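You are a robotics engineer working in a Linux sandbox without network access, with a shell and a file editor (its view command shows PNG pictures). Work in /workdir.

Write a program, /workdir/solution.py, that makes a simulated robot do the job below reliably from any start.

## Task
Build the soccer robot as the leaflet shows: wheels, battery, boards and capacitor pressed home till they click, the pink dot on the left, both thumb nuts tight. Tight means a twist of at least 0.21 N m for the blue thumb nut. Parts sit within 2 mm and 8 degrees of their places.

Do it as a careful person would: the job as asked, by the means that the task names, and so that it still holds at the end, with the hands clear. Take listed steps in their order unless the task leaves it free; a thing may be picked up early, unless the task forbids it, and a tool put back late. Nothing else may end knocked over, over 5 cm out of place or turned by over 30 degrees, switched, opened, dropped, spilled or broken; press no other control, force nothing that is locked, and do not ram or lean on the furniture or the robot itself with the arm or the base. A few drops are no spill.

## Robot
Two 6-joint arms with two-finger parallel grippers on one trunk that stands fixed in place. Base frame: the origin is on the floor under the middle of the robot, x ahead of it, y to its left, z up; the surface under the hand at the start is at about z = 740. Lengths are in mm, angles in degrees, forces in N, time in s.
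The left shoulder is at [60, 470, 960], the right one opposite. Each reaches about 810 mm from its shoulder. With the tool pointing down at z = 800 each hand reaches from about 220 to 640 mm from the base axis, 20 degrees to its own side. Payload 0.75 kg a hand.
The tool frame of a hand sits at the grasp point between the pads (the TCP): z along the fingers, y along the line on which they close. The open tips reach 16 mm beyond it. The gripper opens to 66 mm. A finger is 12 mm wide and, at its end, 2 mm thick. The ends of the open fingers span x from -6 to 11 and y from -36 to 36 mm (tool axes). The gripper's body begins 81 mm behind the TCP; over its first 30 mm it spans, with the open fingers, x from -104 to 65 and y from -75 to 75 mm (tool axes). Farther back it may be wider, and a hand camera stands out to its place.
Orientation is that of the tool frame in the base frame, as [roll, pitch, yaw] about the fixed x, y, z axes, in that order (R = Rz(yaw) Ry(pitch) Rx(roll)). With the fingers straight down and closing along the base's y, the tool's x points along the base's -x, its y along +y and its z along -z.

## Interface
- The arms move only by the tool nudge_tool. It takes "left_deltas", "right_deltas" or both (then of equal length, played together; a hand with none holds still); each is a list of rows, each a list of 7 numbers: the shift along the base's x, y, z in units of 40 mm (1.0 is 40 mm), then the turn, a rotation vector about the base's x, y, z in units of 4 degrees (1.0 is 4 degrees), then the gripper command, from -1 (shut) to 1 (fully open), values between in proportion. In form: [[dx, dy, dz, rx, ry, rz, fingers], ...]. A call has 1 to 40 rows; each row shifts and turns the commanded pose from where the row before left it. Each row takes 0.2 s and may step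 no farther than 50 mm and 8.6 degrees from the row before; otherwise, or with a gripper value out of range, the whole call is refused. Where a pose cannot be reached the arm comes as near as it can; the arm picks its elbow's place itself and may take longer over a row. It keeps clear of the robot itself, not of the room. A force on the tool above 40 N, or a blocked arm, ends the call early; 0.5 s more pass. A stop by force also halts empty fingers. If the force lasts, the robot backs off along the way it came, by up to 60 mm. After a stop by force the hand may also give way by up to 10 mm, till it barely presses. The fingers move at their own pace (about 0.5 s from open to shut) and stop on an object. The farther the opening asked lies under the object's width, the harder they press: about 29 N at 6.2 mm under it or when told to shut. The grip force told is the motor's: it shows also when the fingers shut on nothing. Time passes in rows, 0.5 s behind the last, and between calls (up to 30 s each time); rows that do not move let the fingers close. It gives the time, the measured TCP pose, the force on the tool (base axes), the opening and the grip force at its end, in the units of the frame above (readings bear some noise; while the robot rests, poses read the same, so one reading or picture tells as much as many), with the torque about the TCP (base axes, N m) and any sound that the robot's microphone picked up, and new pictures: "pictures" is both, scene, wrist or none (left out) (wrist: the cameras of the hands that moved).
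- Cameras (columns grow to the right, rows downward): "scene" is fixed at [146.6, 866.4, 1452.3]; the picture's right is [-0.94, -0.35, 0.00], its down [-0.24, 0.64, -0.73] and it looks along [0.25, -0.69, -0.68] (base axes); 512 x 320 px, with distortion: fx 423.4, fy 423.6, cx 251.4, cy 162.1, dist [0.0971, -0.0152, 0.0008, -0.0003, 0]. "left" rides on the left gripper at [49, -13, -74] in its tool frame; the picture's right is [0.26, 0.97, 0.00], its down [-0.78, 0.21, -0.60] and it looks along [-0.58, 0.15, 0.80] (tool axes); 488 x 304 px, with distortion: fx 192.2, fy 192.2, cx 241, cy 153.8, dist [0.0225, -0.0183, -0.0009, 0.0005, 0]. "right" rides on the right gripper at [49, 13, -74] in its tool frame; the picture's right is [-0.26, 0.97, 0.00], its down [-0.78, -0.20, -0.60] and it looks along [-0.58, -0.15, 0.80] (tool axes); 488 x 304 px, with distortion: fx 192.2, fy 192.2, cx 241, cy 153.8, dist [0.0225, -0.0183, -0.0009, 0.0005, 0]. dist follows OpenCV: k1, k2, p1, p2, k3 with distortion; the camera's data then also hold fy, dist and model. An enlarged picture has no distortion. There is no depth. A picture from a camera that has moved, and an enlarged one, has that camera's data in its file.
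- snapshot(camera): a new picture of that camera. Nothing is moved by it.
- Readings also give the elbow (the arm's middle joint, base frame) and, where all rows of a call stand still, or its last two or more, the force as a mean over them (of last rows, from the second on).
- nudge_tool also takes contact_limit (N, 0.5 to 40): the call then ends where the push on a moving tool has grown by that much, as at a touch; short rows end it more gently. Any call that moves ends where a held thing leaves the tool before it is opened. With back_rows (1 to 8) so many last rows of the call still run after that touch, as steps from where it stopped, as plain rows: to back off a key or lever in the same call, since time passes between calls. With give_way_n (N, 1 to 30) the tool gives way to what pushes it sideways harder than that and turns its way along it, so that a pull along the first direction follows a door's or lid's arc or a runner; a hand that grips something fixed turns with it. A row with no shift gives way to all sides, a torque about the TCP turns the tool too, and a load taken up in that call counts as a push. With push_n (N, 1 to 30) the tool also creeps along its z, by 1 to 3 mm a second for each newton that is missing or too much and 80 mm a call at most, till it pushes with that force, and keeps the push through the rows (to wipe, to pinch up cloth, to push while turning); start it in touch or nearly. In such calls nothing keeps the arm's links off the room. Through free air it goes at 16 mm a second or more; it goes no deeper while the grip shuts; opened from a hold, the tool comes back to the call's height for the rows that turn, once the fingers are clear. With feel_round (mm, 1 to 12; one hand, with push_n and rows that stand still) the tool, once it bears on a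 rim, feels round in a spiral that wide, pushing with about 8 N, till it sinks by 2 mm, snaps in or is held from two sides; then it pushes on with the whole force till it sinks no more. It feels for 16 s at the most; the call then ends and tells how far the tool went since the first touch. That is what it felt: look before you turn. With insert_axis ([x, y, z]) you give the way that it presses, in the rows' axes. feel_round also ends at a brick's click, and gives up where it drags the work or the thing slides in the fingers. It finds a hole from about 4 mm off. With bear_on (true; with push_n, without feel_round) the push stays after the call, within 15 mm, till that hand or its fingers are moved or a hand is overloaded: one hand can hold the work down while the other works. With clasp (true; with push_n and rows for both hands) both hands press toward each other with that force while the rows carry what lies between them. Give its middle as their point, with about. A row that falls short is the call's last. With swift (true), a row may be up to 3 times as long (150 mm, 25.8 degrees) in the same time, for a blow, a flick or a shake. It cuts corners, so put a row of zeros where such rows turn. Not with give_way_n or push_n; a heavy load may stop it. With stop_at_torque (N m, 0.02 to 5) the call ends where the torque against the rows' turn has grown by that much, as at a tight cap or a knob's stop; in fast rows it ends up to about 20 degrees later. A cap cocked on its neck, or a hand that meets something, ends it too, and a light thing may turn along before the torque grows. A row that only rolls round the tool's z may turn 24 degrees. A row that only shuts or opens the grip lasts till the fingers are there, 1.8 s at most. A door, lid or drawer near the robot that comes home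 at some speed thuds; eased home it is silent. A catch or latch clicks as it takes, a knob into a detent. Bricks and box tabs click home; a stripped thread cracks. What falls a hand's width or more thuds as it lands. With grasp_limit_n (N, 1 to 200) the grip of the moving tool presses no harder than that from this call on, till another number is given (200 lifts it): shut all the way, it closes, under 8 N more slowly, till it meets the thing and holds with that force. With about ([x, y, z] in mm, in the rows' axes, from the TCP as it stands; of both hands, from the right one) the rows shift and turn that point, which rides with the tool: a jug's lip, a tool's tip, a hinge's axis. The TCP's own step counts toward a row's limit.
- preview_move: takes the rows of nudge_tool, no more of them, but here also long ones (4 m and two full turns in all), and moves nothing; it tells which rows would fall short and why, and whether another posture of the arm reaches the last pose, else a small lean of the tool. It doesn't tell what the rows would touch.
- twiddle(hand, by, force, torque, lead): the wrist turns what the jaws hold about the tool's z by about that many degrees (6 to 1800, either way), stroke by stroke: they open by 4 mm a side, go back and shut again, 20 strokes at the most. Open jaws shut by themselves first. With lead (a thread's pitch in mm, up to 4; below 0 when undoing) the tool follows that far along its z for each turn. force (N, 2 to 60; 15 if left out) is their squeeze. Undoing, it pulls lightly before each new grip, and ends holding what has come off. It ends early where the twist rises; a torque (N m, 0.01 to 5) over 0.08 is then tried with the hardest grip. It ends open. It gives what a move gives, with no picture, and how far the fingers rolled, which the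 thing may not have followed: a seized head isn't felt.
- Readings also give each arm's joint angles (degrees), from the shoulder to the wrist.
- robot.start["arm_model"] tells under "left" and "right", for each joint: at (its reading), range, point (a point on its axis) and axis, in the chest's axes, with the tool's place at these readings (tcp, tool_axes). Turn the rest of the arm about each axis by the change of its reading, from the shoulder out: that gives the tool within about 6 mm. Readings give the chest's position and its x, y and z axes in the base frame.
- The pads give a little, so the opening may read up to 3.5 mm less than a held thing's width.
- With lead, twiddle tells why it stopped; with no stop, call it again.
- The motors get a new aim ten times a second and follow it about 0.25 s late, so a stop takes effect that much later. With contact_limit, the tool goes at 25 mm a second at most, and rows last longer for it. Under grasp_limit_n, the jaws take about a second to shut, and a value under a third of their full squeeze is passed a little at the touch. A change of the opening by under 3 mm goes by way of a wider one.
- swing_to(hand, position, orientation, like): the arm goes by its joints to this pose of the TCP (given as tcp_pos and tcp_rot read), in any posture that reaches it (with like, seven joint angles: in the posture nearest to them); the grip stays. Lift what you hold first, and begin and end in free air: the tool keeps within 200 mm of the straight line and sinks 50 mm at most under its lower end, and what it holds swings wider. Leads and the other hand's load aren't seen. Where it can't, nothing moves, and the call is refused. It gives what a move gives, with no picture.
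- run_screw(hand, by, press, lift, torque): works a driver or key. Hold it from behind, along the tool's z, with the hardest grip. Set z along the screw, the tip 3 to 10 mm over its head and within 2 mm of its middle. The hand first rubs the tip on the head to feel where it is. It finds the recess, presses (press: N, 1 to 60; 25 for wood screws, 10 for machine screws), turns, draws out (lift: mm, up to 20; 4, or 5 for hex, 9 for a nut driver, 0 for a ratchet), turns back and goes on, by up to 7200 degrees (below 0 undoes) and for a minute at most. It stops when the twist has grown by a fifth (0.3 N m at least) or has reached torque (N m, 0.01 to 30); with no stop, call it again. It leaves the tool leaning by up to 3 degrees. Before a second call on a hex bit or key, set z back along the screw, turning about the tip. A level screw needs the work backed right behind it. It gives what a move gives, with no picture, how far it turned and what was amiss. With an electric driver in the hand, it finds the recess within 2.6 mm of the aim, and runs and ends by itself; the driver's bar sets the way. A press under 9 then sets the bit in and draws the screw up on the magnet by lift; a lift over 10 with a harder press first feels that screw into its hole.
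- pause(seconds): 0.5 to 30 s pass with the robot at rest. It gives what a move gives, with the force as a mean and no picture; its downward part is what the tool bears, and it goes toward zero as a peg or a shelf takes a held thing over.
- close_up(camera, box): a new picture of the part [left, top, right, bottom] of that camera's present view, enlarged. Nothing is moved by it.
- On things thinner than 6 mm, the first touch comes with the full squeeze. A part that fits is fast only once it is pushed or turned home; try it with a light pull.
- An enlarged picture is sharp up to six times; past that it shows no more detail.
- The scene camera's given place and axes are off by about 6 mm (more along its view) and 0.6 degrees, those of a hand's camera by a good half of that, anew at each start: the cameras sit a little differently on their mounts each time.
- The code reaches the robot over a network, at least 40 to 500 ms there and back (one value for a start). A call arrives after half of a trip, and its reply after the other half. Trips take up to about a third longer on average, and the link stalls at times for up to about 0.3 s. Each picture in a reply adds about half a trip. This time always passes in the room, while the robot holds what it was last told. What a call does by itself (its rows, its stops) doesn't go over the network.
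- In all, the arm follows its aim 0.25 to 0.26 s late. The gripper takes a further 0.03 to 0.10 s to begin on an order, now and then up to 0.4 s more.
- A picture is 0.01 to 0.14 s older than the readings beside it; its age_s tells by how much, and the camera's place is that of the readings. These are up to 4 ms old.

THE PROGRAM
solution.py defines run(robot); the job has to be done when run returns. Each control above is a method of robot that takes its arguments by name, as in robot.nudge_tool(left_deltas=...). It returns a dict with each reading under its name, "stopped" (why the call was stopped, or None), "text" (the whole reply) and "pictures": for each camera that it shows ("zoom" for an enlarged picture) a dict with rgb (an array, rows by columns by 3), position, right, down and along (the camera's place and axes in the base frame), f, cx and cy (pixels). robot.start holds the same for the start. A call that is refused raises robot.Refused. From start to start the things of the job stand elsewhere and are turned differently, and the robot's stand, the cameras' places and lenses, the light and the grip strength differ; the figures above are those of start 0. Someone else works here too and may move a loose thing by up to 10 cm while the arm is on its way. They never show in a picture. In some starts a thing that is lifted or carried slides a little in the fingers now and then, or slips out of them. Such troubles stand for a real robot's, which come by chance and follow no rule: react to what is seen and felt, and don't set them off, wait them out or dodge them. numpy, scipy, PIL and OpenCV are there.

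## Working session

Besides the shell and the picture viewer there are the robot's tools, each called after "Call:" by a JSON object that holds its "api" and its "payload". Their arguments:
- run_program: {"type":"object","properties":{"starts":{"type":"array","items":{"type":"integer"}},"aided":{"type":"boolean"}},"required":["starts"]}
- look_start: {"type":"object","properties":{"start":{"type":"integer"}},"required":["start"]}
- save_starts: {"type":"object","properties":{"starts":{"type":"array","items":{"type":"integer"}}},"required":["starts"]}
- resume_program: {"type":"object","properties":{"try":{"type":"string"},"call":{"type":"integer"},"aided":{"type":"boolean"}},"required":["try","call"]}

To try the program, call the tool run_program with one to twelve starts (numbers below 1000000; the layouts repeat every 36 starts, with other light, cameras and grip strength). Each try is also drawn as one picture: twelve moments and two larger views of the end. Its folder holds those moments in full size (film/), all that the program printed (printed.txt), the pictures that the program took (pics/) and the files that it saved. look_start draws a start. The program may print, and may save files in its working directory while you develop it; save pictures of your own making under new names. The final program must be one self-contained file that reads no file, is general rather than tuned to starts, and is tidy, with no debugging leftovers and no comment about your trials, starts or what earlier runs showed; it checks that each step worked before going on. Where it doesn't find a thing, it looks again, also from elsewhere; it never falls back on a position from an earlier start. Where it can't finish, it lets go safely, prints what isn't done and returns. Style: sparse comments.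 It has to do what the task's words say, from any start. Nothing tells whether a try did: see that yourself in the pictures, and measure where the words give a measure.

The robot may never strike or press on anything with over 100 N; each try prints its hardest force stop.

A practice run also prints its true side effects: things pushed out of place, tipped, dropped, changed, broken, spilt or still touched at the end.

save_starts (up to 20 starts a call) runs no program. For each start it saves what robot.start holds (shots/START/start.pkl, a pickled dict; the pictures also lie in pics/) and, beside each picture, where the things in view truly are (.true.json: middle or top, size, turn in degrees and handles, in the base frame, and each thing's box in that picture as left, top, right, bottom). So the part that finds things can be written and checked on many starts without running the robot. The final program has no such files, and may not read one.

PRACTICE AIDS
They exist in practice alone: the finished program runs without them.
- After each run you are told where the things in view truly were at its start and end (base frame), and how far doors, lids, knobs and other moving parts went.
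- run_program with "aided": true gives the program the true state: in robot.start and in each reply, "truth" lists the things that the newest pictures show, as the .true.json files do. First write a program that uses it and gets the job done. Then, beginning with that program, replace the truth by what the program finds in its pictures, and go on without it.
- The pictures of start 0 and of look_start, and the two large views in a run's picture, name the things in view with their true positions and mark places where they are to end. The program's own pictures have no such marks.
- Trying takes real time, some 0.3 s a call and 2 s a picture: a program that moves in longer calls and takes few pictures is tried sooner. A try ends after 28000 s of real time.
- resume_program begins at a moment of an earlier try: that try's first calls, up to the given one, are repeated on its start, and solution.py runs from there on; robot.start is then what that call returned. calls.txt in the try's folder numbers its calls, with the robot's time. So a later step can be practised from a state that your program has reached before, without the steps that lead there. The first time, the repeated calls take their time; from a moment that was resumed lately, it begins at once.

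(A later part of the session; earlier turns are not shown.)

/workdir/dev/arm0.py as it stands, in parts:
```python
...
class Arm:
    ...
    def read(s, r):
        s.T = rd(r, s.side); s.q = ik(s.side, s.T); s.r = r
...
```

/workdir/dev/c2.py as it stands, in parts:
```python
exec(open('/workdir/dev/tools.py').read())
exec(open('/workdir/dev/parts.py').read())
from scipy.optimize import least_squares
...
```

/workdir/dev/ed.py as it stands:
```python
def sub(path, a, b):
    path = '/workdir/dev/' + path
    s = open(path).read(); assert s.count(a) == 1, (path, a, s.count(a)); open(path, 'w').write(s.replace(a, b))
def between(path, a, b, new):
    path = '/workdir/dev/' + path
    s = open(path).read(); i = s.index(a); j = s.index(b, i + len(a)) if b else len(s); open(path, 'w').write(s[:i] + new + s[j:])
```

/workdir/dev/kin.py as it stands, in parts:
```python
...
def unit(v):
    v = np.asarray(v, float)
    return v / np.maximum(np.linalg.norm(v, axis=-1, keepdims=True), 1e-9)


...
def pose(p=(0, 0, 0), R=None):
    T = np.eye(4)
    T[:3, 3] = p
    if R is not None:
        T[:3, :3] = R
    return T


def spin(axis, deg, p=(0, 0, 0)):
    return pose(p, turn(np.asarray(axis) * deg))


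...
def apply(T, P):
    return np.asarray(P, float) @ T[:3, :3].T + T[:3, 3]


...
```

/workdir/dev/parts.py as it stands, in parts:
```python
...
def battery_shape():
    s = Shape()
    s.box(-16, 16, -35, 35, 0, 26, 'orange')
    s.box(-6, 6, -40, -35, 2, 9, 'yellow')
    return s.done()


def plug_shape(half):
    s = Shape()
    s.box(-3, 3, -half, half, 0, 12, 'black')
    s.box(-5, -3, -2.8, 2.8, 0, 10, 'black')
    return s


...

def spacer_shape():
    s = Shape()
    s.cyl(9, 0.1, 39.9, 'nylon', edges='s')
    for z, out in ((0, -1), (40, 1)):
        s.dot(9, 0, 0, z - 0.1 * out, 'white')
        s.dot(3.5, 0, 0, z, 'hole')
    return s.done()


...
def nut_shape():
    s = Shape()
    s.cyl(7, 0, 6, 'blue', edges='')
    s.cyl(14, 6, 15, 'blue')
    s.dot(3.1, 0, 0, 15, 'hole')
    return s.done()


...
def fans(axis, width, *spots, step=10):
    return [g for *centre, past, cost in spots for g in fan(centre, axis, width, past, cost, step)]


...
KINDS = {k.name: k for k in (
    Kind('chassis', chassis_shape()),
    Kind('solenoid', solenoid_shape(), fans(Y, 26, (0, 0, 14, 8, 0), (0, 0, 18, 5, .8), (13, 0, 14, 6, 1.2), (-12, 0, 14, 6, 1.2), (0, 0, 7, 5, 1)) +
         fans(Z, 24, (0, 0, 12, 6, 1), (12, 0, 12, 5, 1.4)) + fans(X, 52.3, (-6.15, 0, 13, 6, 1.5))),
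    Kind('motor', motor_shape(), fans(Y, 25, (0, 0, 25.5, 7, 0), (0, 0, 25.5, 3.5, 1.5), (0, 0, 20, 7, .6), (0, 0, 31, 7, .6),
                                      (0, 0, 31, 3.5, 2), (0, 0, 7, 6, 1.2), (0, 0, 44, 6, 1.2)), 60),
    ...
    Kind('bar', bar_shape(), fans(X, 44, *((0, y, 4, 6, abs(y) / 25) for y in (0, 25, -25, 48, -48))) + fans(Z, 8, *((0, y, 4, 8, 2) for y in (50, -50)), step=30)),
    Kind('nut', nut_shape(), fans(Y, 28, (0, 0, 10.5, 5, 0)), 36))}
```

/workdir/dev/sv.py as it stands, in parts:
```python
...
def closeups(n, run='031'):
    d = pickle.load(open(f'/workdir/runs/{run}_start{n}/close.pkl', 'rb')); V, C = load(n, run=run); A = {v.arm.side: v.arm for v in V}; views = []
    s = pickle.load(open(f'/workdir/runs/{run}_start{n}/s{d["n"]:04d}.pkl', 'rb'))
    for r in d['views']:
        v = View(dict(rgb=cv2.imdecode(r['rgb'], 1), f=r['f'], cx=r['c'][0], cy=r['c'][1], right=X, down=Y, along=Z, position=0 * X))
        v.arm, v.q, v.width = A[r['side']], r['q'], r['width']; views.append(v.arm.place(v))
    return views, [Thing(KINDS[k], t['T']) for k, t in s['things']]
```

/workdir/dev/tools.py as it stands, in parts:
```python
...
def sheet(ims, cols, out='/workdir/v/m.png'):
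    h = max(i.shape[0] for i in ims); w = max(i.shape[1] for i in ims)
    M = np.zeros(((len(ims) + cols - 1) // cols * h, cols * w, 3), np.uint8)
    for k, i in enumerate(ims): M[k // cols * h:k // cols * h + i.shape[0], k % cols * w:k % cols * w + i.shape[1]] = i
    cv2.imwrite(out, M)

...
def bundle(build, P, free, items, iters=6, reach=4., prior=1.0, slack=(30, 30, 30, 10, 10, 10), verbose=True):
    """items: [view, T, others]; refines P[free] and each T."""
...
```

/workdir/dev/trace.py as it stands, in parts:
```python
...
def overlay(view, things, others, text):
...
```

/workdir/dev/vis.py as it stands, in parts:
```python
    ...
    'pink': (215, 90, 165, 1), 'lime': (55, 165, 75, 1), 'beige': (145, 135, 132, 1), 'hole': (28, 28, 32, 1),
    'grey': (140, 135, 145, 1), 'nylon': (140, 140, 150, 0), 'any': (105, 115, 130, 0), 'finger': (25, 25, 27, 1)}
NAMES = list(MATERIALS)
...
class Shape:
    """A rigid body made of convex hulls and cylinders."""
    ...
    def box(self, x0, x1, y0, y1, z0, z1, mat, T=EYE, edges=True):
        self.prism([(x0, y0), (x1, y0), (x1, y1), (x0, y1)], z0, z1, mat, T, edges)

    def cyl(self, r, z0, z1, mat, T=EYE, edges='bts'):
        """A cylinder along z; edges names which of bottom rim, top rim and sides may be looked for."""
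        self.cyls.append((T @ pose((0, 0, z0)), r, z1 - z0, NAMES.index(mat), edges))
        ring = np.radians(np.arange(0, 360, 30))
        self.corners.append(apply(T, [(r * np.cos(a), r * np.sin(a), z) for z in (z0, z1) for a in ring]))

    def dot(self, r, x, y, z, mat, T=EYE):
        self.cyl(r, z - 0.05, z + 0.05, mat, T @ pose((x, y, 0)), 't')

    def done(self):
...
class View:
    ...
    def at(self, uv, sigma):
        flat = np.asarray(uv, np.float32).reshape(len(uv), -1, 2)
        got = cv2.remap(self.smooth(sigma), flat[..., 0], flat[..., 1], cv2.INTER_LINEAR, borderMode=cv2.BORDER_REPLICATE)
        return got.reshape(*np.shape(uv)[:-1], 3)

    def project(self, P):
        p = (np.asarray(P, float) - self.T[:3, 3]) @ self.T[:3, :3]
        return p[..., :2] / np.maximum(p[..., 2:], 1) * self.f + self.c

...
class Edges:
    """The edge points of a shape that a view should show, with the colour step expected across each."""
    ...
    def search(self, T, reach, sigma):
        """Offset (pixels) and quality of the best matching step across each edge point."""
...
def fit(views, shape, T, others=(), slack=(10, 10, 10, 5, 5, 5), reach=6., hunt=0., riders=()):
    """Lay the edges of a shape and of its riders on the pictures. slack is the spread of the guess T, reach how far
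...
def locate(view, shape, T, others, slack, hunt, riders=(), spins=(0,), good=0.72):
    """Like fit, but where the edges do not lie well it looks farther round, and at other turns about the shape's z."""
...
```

View /workdir/v/m.png

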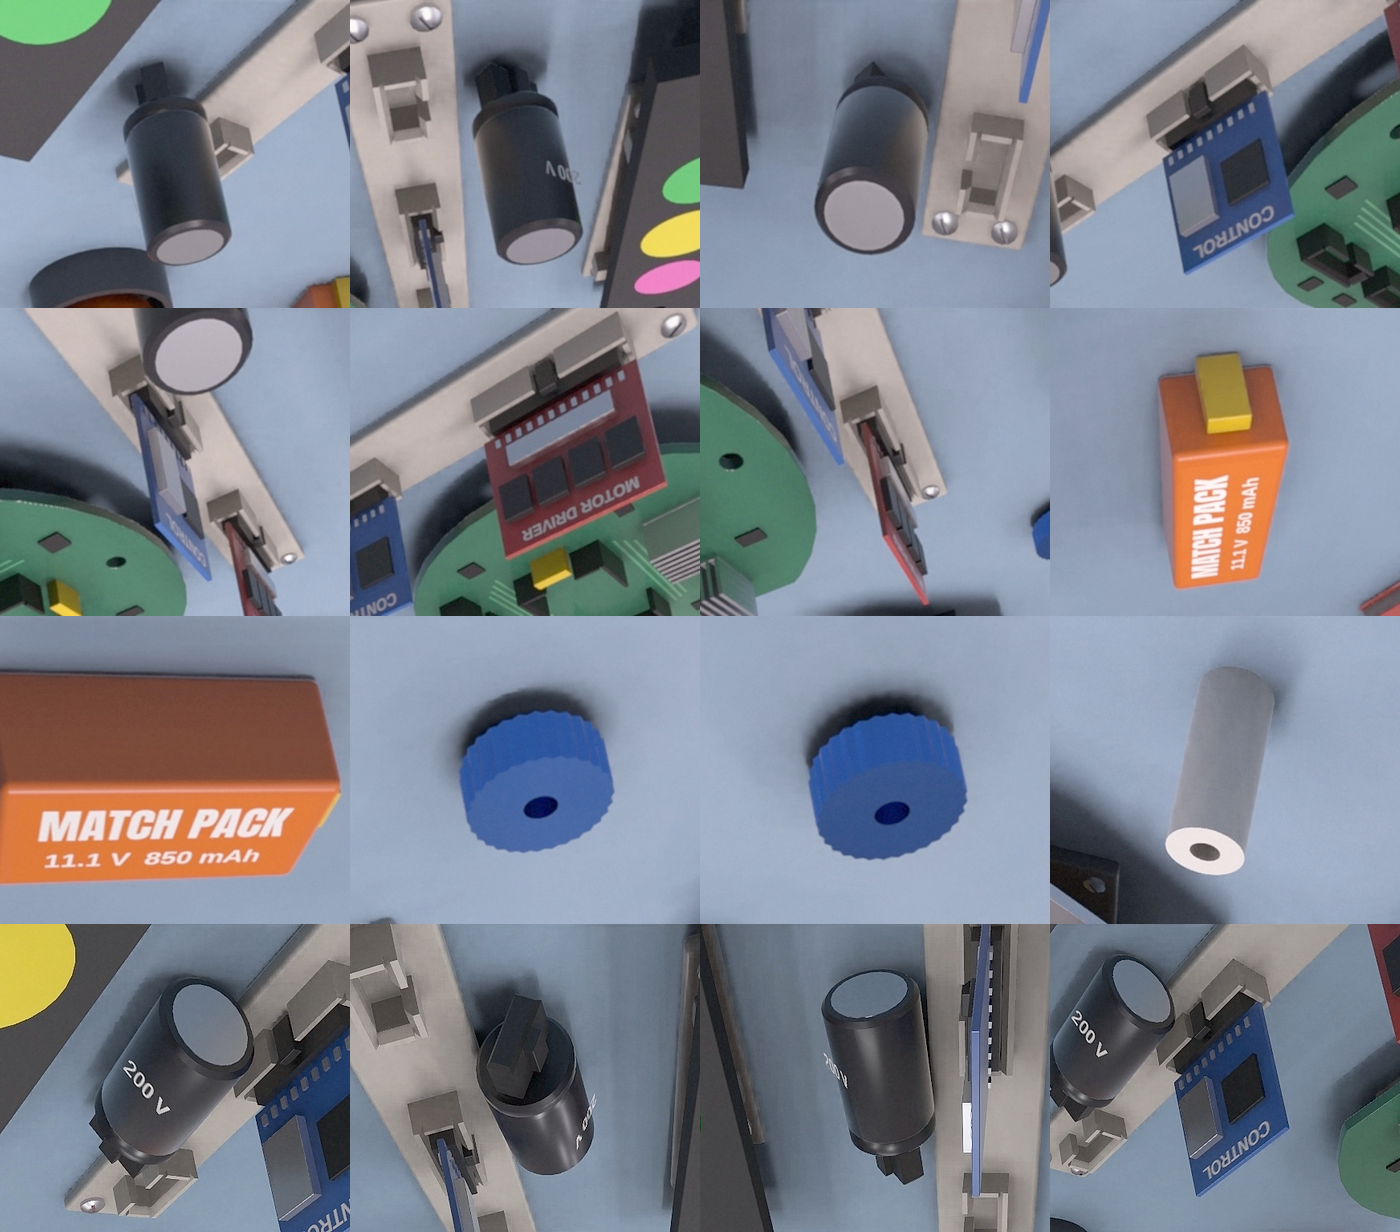

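```bash
cd /workdir; cat > dev/m2.py <<'E'
exec(open('dev/sv.py').read())
A, TA = closeups(4); B, TB = closeups(2)
def th(T, n): return [t for t in T if t.kind.name == n][0].T
def items(name, ks, fix=None):
    out = []
    for V, T in ((A, TA), (B, TB)):
        for k in ks:
            U = th(T, name)
            if name == 'red' and V is A: U = pose(th(T, 'blue')[:3, 3] + (0, 76, 0), th(T, 'blue')[:3, :3])
            V[k].on_table = name not in ('red', 'blue')
            U, s, _ = locate(V[k], KINDS[name].shape, U, [], (4, 4, 3, 2, 2, 3), 8); out.append([V[k], U, [], (3, 3, 3, 2, 2, 2)])
    return out
def bat(P):
    s = Shape(); s.box(-P['w'], P['w'], -P['l'], P['l'], 0, P['h'], 'orange'); s.box(-P['tw'], P['tw'], -P['l'] - P['tt'], -P['l'], P['z0'], P['z1'], 'yellow'); return s.done()
def nut(P):
    s = Shape(); s.cyl(7, 0, 5, 'blue', edges=''); s.cyl(P['r'], P['z0'], 14, 'blue'); s.dot(P['hr'], 0, 0, 14, 'hole'); return s.done()
def board(colour):
    def f(P):
        half = 24 if colour == 'red' else 18
        s = plug_shape(half - 4); s.box(-P['t'], P['t'], -half, half, 12, 48, colour)
        if colour == 'red':
            for y in (-1.5, -.5, .5, 1.5): s.box(-P['cx'], -0.8, y * P['p'] - P['cw'], y * P['p'] + P['cw'], P['c0'], P['c1'], 'black')
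            s.box(-P['sx'], -0.8, -P['sw'], P['sw'], P['s0'], P['s1'], 'steel')
        else:
            s.box(-P['cx'], -0.8, P['ca'], P['cb'], P['c0'], P['c1'], 'black'); s.box(-P['sx'], -0.8, P['sa'], P['sb'], P['s0'], P['s1'], 'steel')
        return s.done()
    return f
ims = []
for name, ks, build, P, fixed in (('battery', (7, 8), bat, dict(w=16, l=35, h=26, tw=6, tt=5, z0=2, z1=16), 'l'), ('nut', (9, 10), nut, dict(r=13.8, z0=5, hr=3.1), 'r'),
        ('red', (5, 6), board('red'), dict(t=.8, cx=3, p=11, cw=4.5, c0=28, c1=39, sx=3.4, sw=16, s0=17, s1=23), 't'),
        ('blue', (3, 4), board('blue'), dict(t=.8, cx=2, ca=1, cb=14, c0=23, c1=37, sx=3.2, sa=-15, sb=-3, s0=19, s1=37), 't')):
    it = items(name, ks); bundle(build, P, [k for k in P if k != fixed], it, iters=10, reach=12, prior=2)
    ims += [overlay(v, [(build(P), T)], 1)[:, 70:420] for v, T, *_ in it]
sheet(ims, 4)
E
./py dev/m2.py
```

```text
share 0.902 w=16.05 h=25.57 tw=5.93 tt=5.75 z0=-0.44 z1=19.61
share 0.751 z0=3.41 hr=3.19
share 0.806 cx=3.03 p=11.06 cw=4.42 c0=28.41 c1=39.16 sx=3.86 sw=15.96 s0=18.69 s1=22.79
share 0.819 cx=2.19 ca=1.22 cb=14.06 c0=24.75 c1=37.28 sx=3.40 sa=-15.18 sb=-3.08 s0=20.66 s1=38.30
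```

View /workdir/v/m.png

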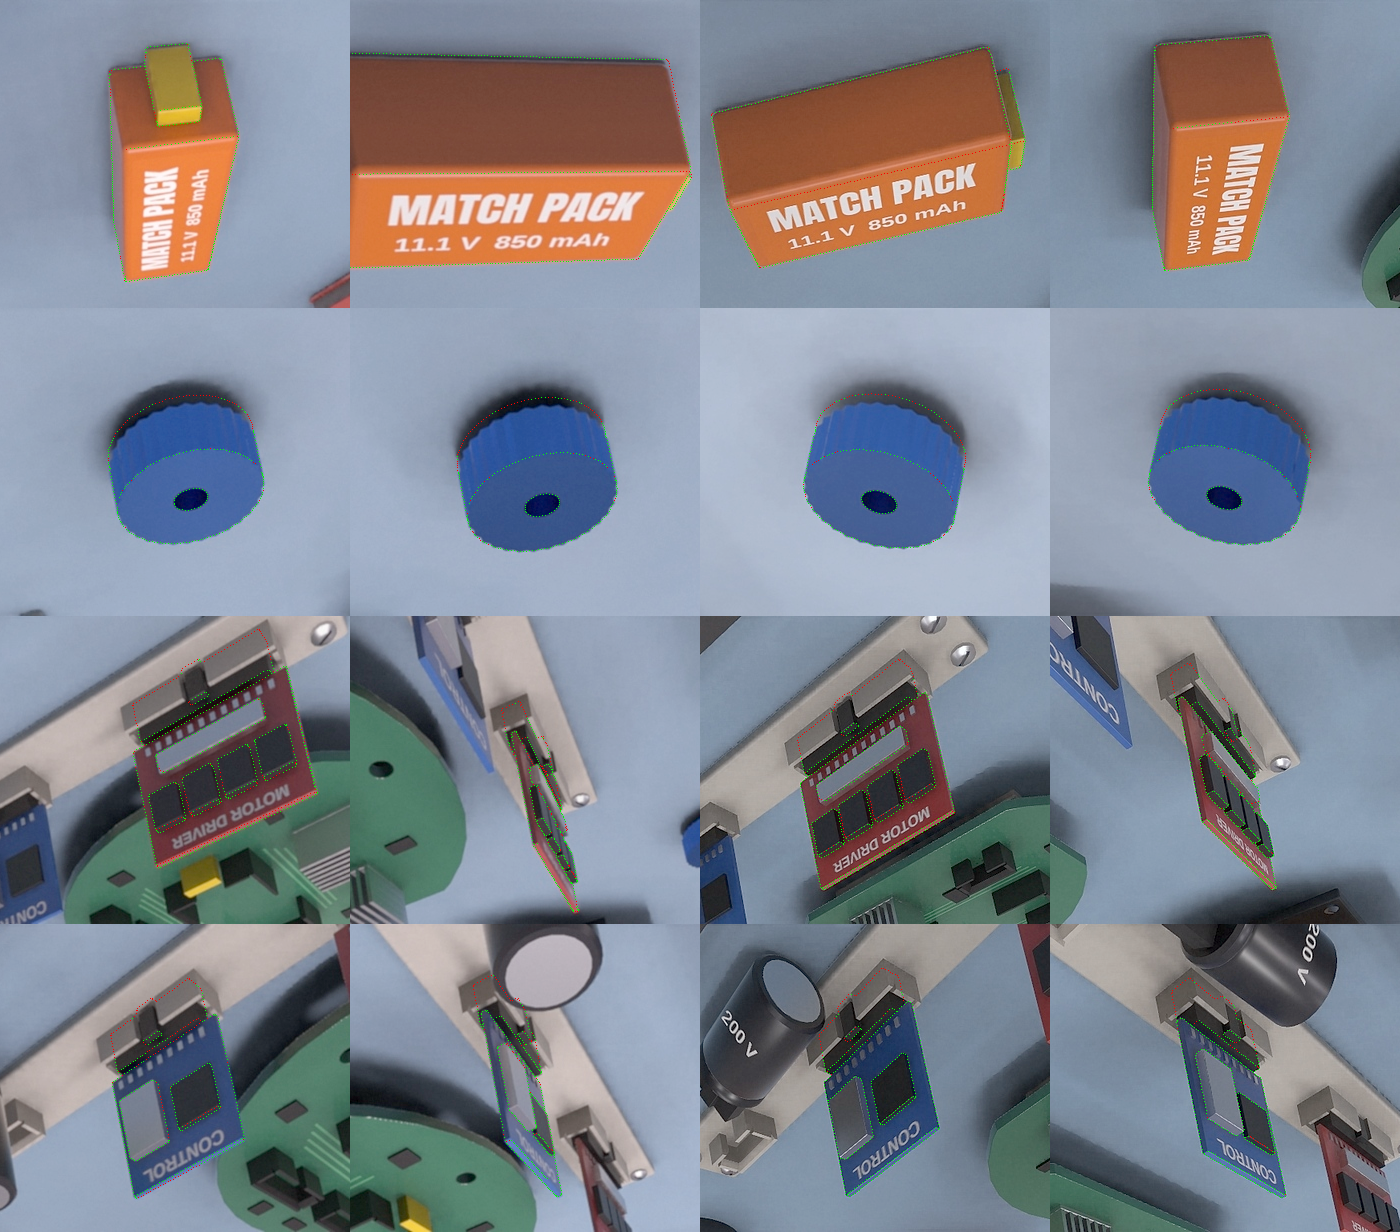

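```bash
cd /workdir; cat > dev/x.py <<'E'
exec(open('dev/ed.py').read())
sub('parts.py', "s.box(-6, 6, -40, -35, 2, 9, 'yellow')", "s.box(-6, 6, -40.3, -35, 0.2, 19.8, 'yellow')")
sub('parts.py', """    s.cyl(7, 0, 6, 'blue', edges='')
    s.cyl(14, 6, 15, 'blue')
    s.dot(3.1, 0, 0, 15, 'hole')""", """    s.cyl(7, 0, 5, 'blue', edges='')
    s.cyl(13.8, 5, 14, 'blue', edges='ts')
    for z in (0, 14):
        s.dot(3.2, 0, 0, z, 'hole')""")
sub('parts.py', "fans(Y, 28, (0, 0, 10.5, 5, 0))", "fans(Y, 28, (0, 0, 9.5, 4.5, 0))")
between('parts.py', "def plug_shape", "def spacer_shape", '''def plug_shape(half, edges):
    s = Shape()
    s.box(-3, 3, -half, half, 0, 12, 'black', edges=edges)
    s.box(-5, -3, -2.8, 2.8, 0, 10, 'black', edges=edges)
    return s


def board_shape(colour):
    half = 24 if colour == 'red' else 18
    s = plug_shape(half - 4, False)
    s.box(-3, 3, 4 - half, half - 4, 9, 12, 'black')
    s.box(-0.8, 0.8, -half, half, 12, 48, colour)
    if colour == 'red':
        for y in (-16.5, -5.5, 5.5, 16.5):
            s.box(-3, -0.8, y - 4.5, y + 4.5, 28.3, 39.2, 'black')
        s.box(-3.8, -0.8, -16, 16, 18.7, 22.8, 'steel')
    else:
        s.box(-2.2, -0.8, 1.2, 14, 24.7, 37.3, 'black')
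        s.box(-3.4, -0.8, -15.1, -3.1, 20.6, 38.3, 'steel')
    return s.done()


def capacitor_shape():
    s = plug_shape(8, True)
    s.cyl(11, 12, 15, 'black', edges='bs')
    s.cyl(10.8, 15, 43.5, 'black', edges='s')
    s.cyl(9.5, 43.5, 45, 'black', edges='')
    s.dot(8.6, 0, 0, 45, 'steel')
    return s.done()


''')
sub('vis.py', "'grey': (140, 135, 145, 1), ", "")
E
./py dev/x.py; cat > dev/x.py <<'E'
exec(open('dev/sv.py').read())
A, TA = closeups(4); B, TB = closeups(2); K = KINDS['capacitor']; ims = []
for V, T in ((A, TA), (B, TB)):
    T0 = [t for t in T if t.kind is K][0].T
    if V is A: T0 = spin(Z, 48, T0[:3, 3])
    for v in V[:3]:
        U, s, _ = fit([v], K.shape, T0, [], (4, 4, 2, 1, 1, .1), 4, 6); row = []
        for a in range(0, 360, 10):
            W = U @ spin(Z, a); e = Edges(v, K.shape, W); *_, off, q = e.search(W, 3., 1.); k = e.P[:, 2] < 11.9
            row.append((e.weight * (((q > .2) & (np.abs(off) < 2)) - .45))[k].sum())
        print('%.2f' % s, ' '.join('%d' % r for r in row))
        th, z = np.meshgrid(np.radians(np.arange(0, 360, 1)), np.arange(43, 15, -.19))
        P = apply(U, np.stack([10.8 * np.cos(th), 10.8 * np.sin(th), z], -1)); n = np.stack([np.cos(th), np.sin(th), 0 * z], -1) @ U[:3, :3].T
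        im = v.at(v.project(P), .5) * ((unit(v.T[:3, 3] - P) * n).sum(-1) > .15)[..., None]; im[:8, ::30] = 255
        ims.append(cv2.resize((255 * (im[..., ::-1] / 255) ** .6).astype(np.uint8), None, fx=1.3, fy=1.3))
sheet(ims, 3)
E
./py dev/x.py
```

```text
0.81 10 3 -1 -1 0 -3 -8 -5 -5 0 -6 -1 0 0 2 0 -2 -3 3 -2 0 -5 1 -1 -7 -5 -6 2 -6 -4 -1 0 4 2 1 6
0.82 5 -2 -4 0 0 -4 -3 -6 -4 -5 -1 -2 -8 -9 0 -4 -2 -6 1 -6 -6 -3 0 -6 -5 -6 -6 -5 -2 -3 -5 0 7 -2 0 1
0.78 8 3 1 -1 3 1 2 2 1 -3 -7 -6 -8 -5 5 1 2 4 8 3 1 -3 0 0 0 3 2 -4 -9 -7 -8 -5 3 0 1 3
0.50 -5 -5 -2 -5 -8 -5 -9 -9 -8 0 0 1 0 2 1 -3 -6 -5 -4 -3 -1 -2 -9 -3 -4 -7 -7 2 2 3 0 2 0 -4 -9 -5
0.56 0 -1 0 0 0 -4 -3 -4 -6 -9 -8 -2 0 0 0 -5 -4 -2 -4 -4 -3 -3 0 -5 -4 -4 -3 -8 -8 -4 3 1 0 -5 -2 1
0.65 -9 -9 -10 -8 -9 -10 -10 -10 -13 -15 -5 -5 -1 8 -4 -7 -7 -10 -10 -9 -7 -9 -8 -10 -10 -10 -10 -5 -2 -2 3 14 -1 -3 -4 -6
```

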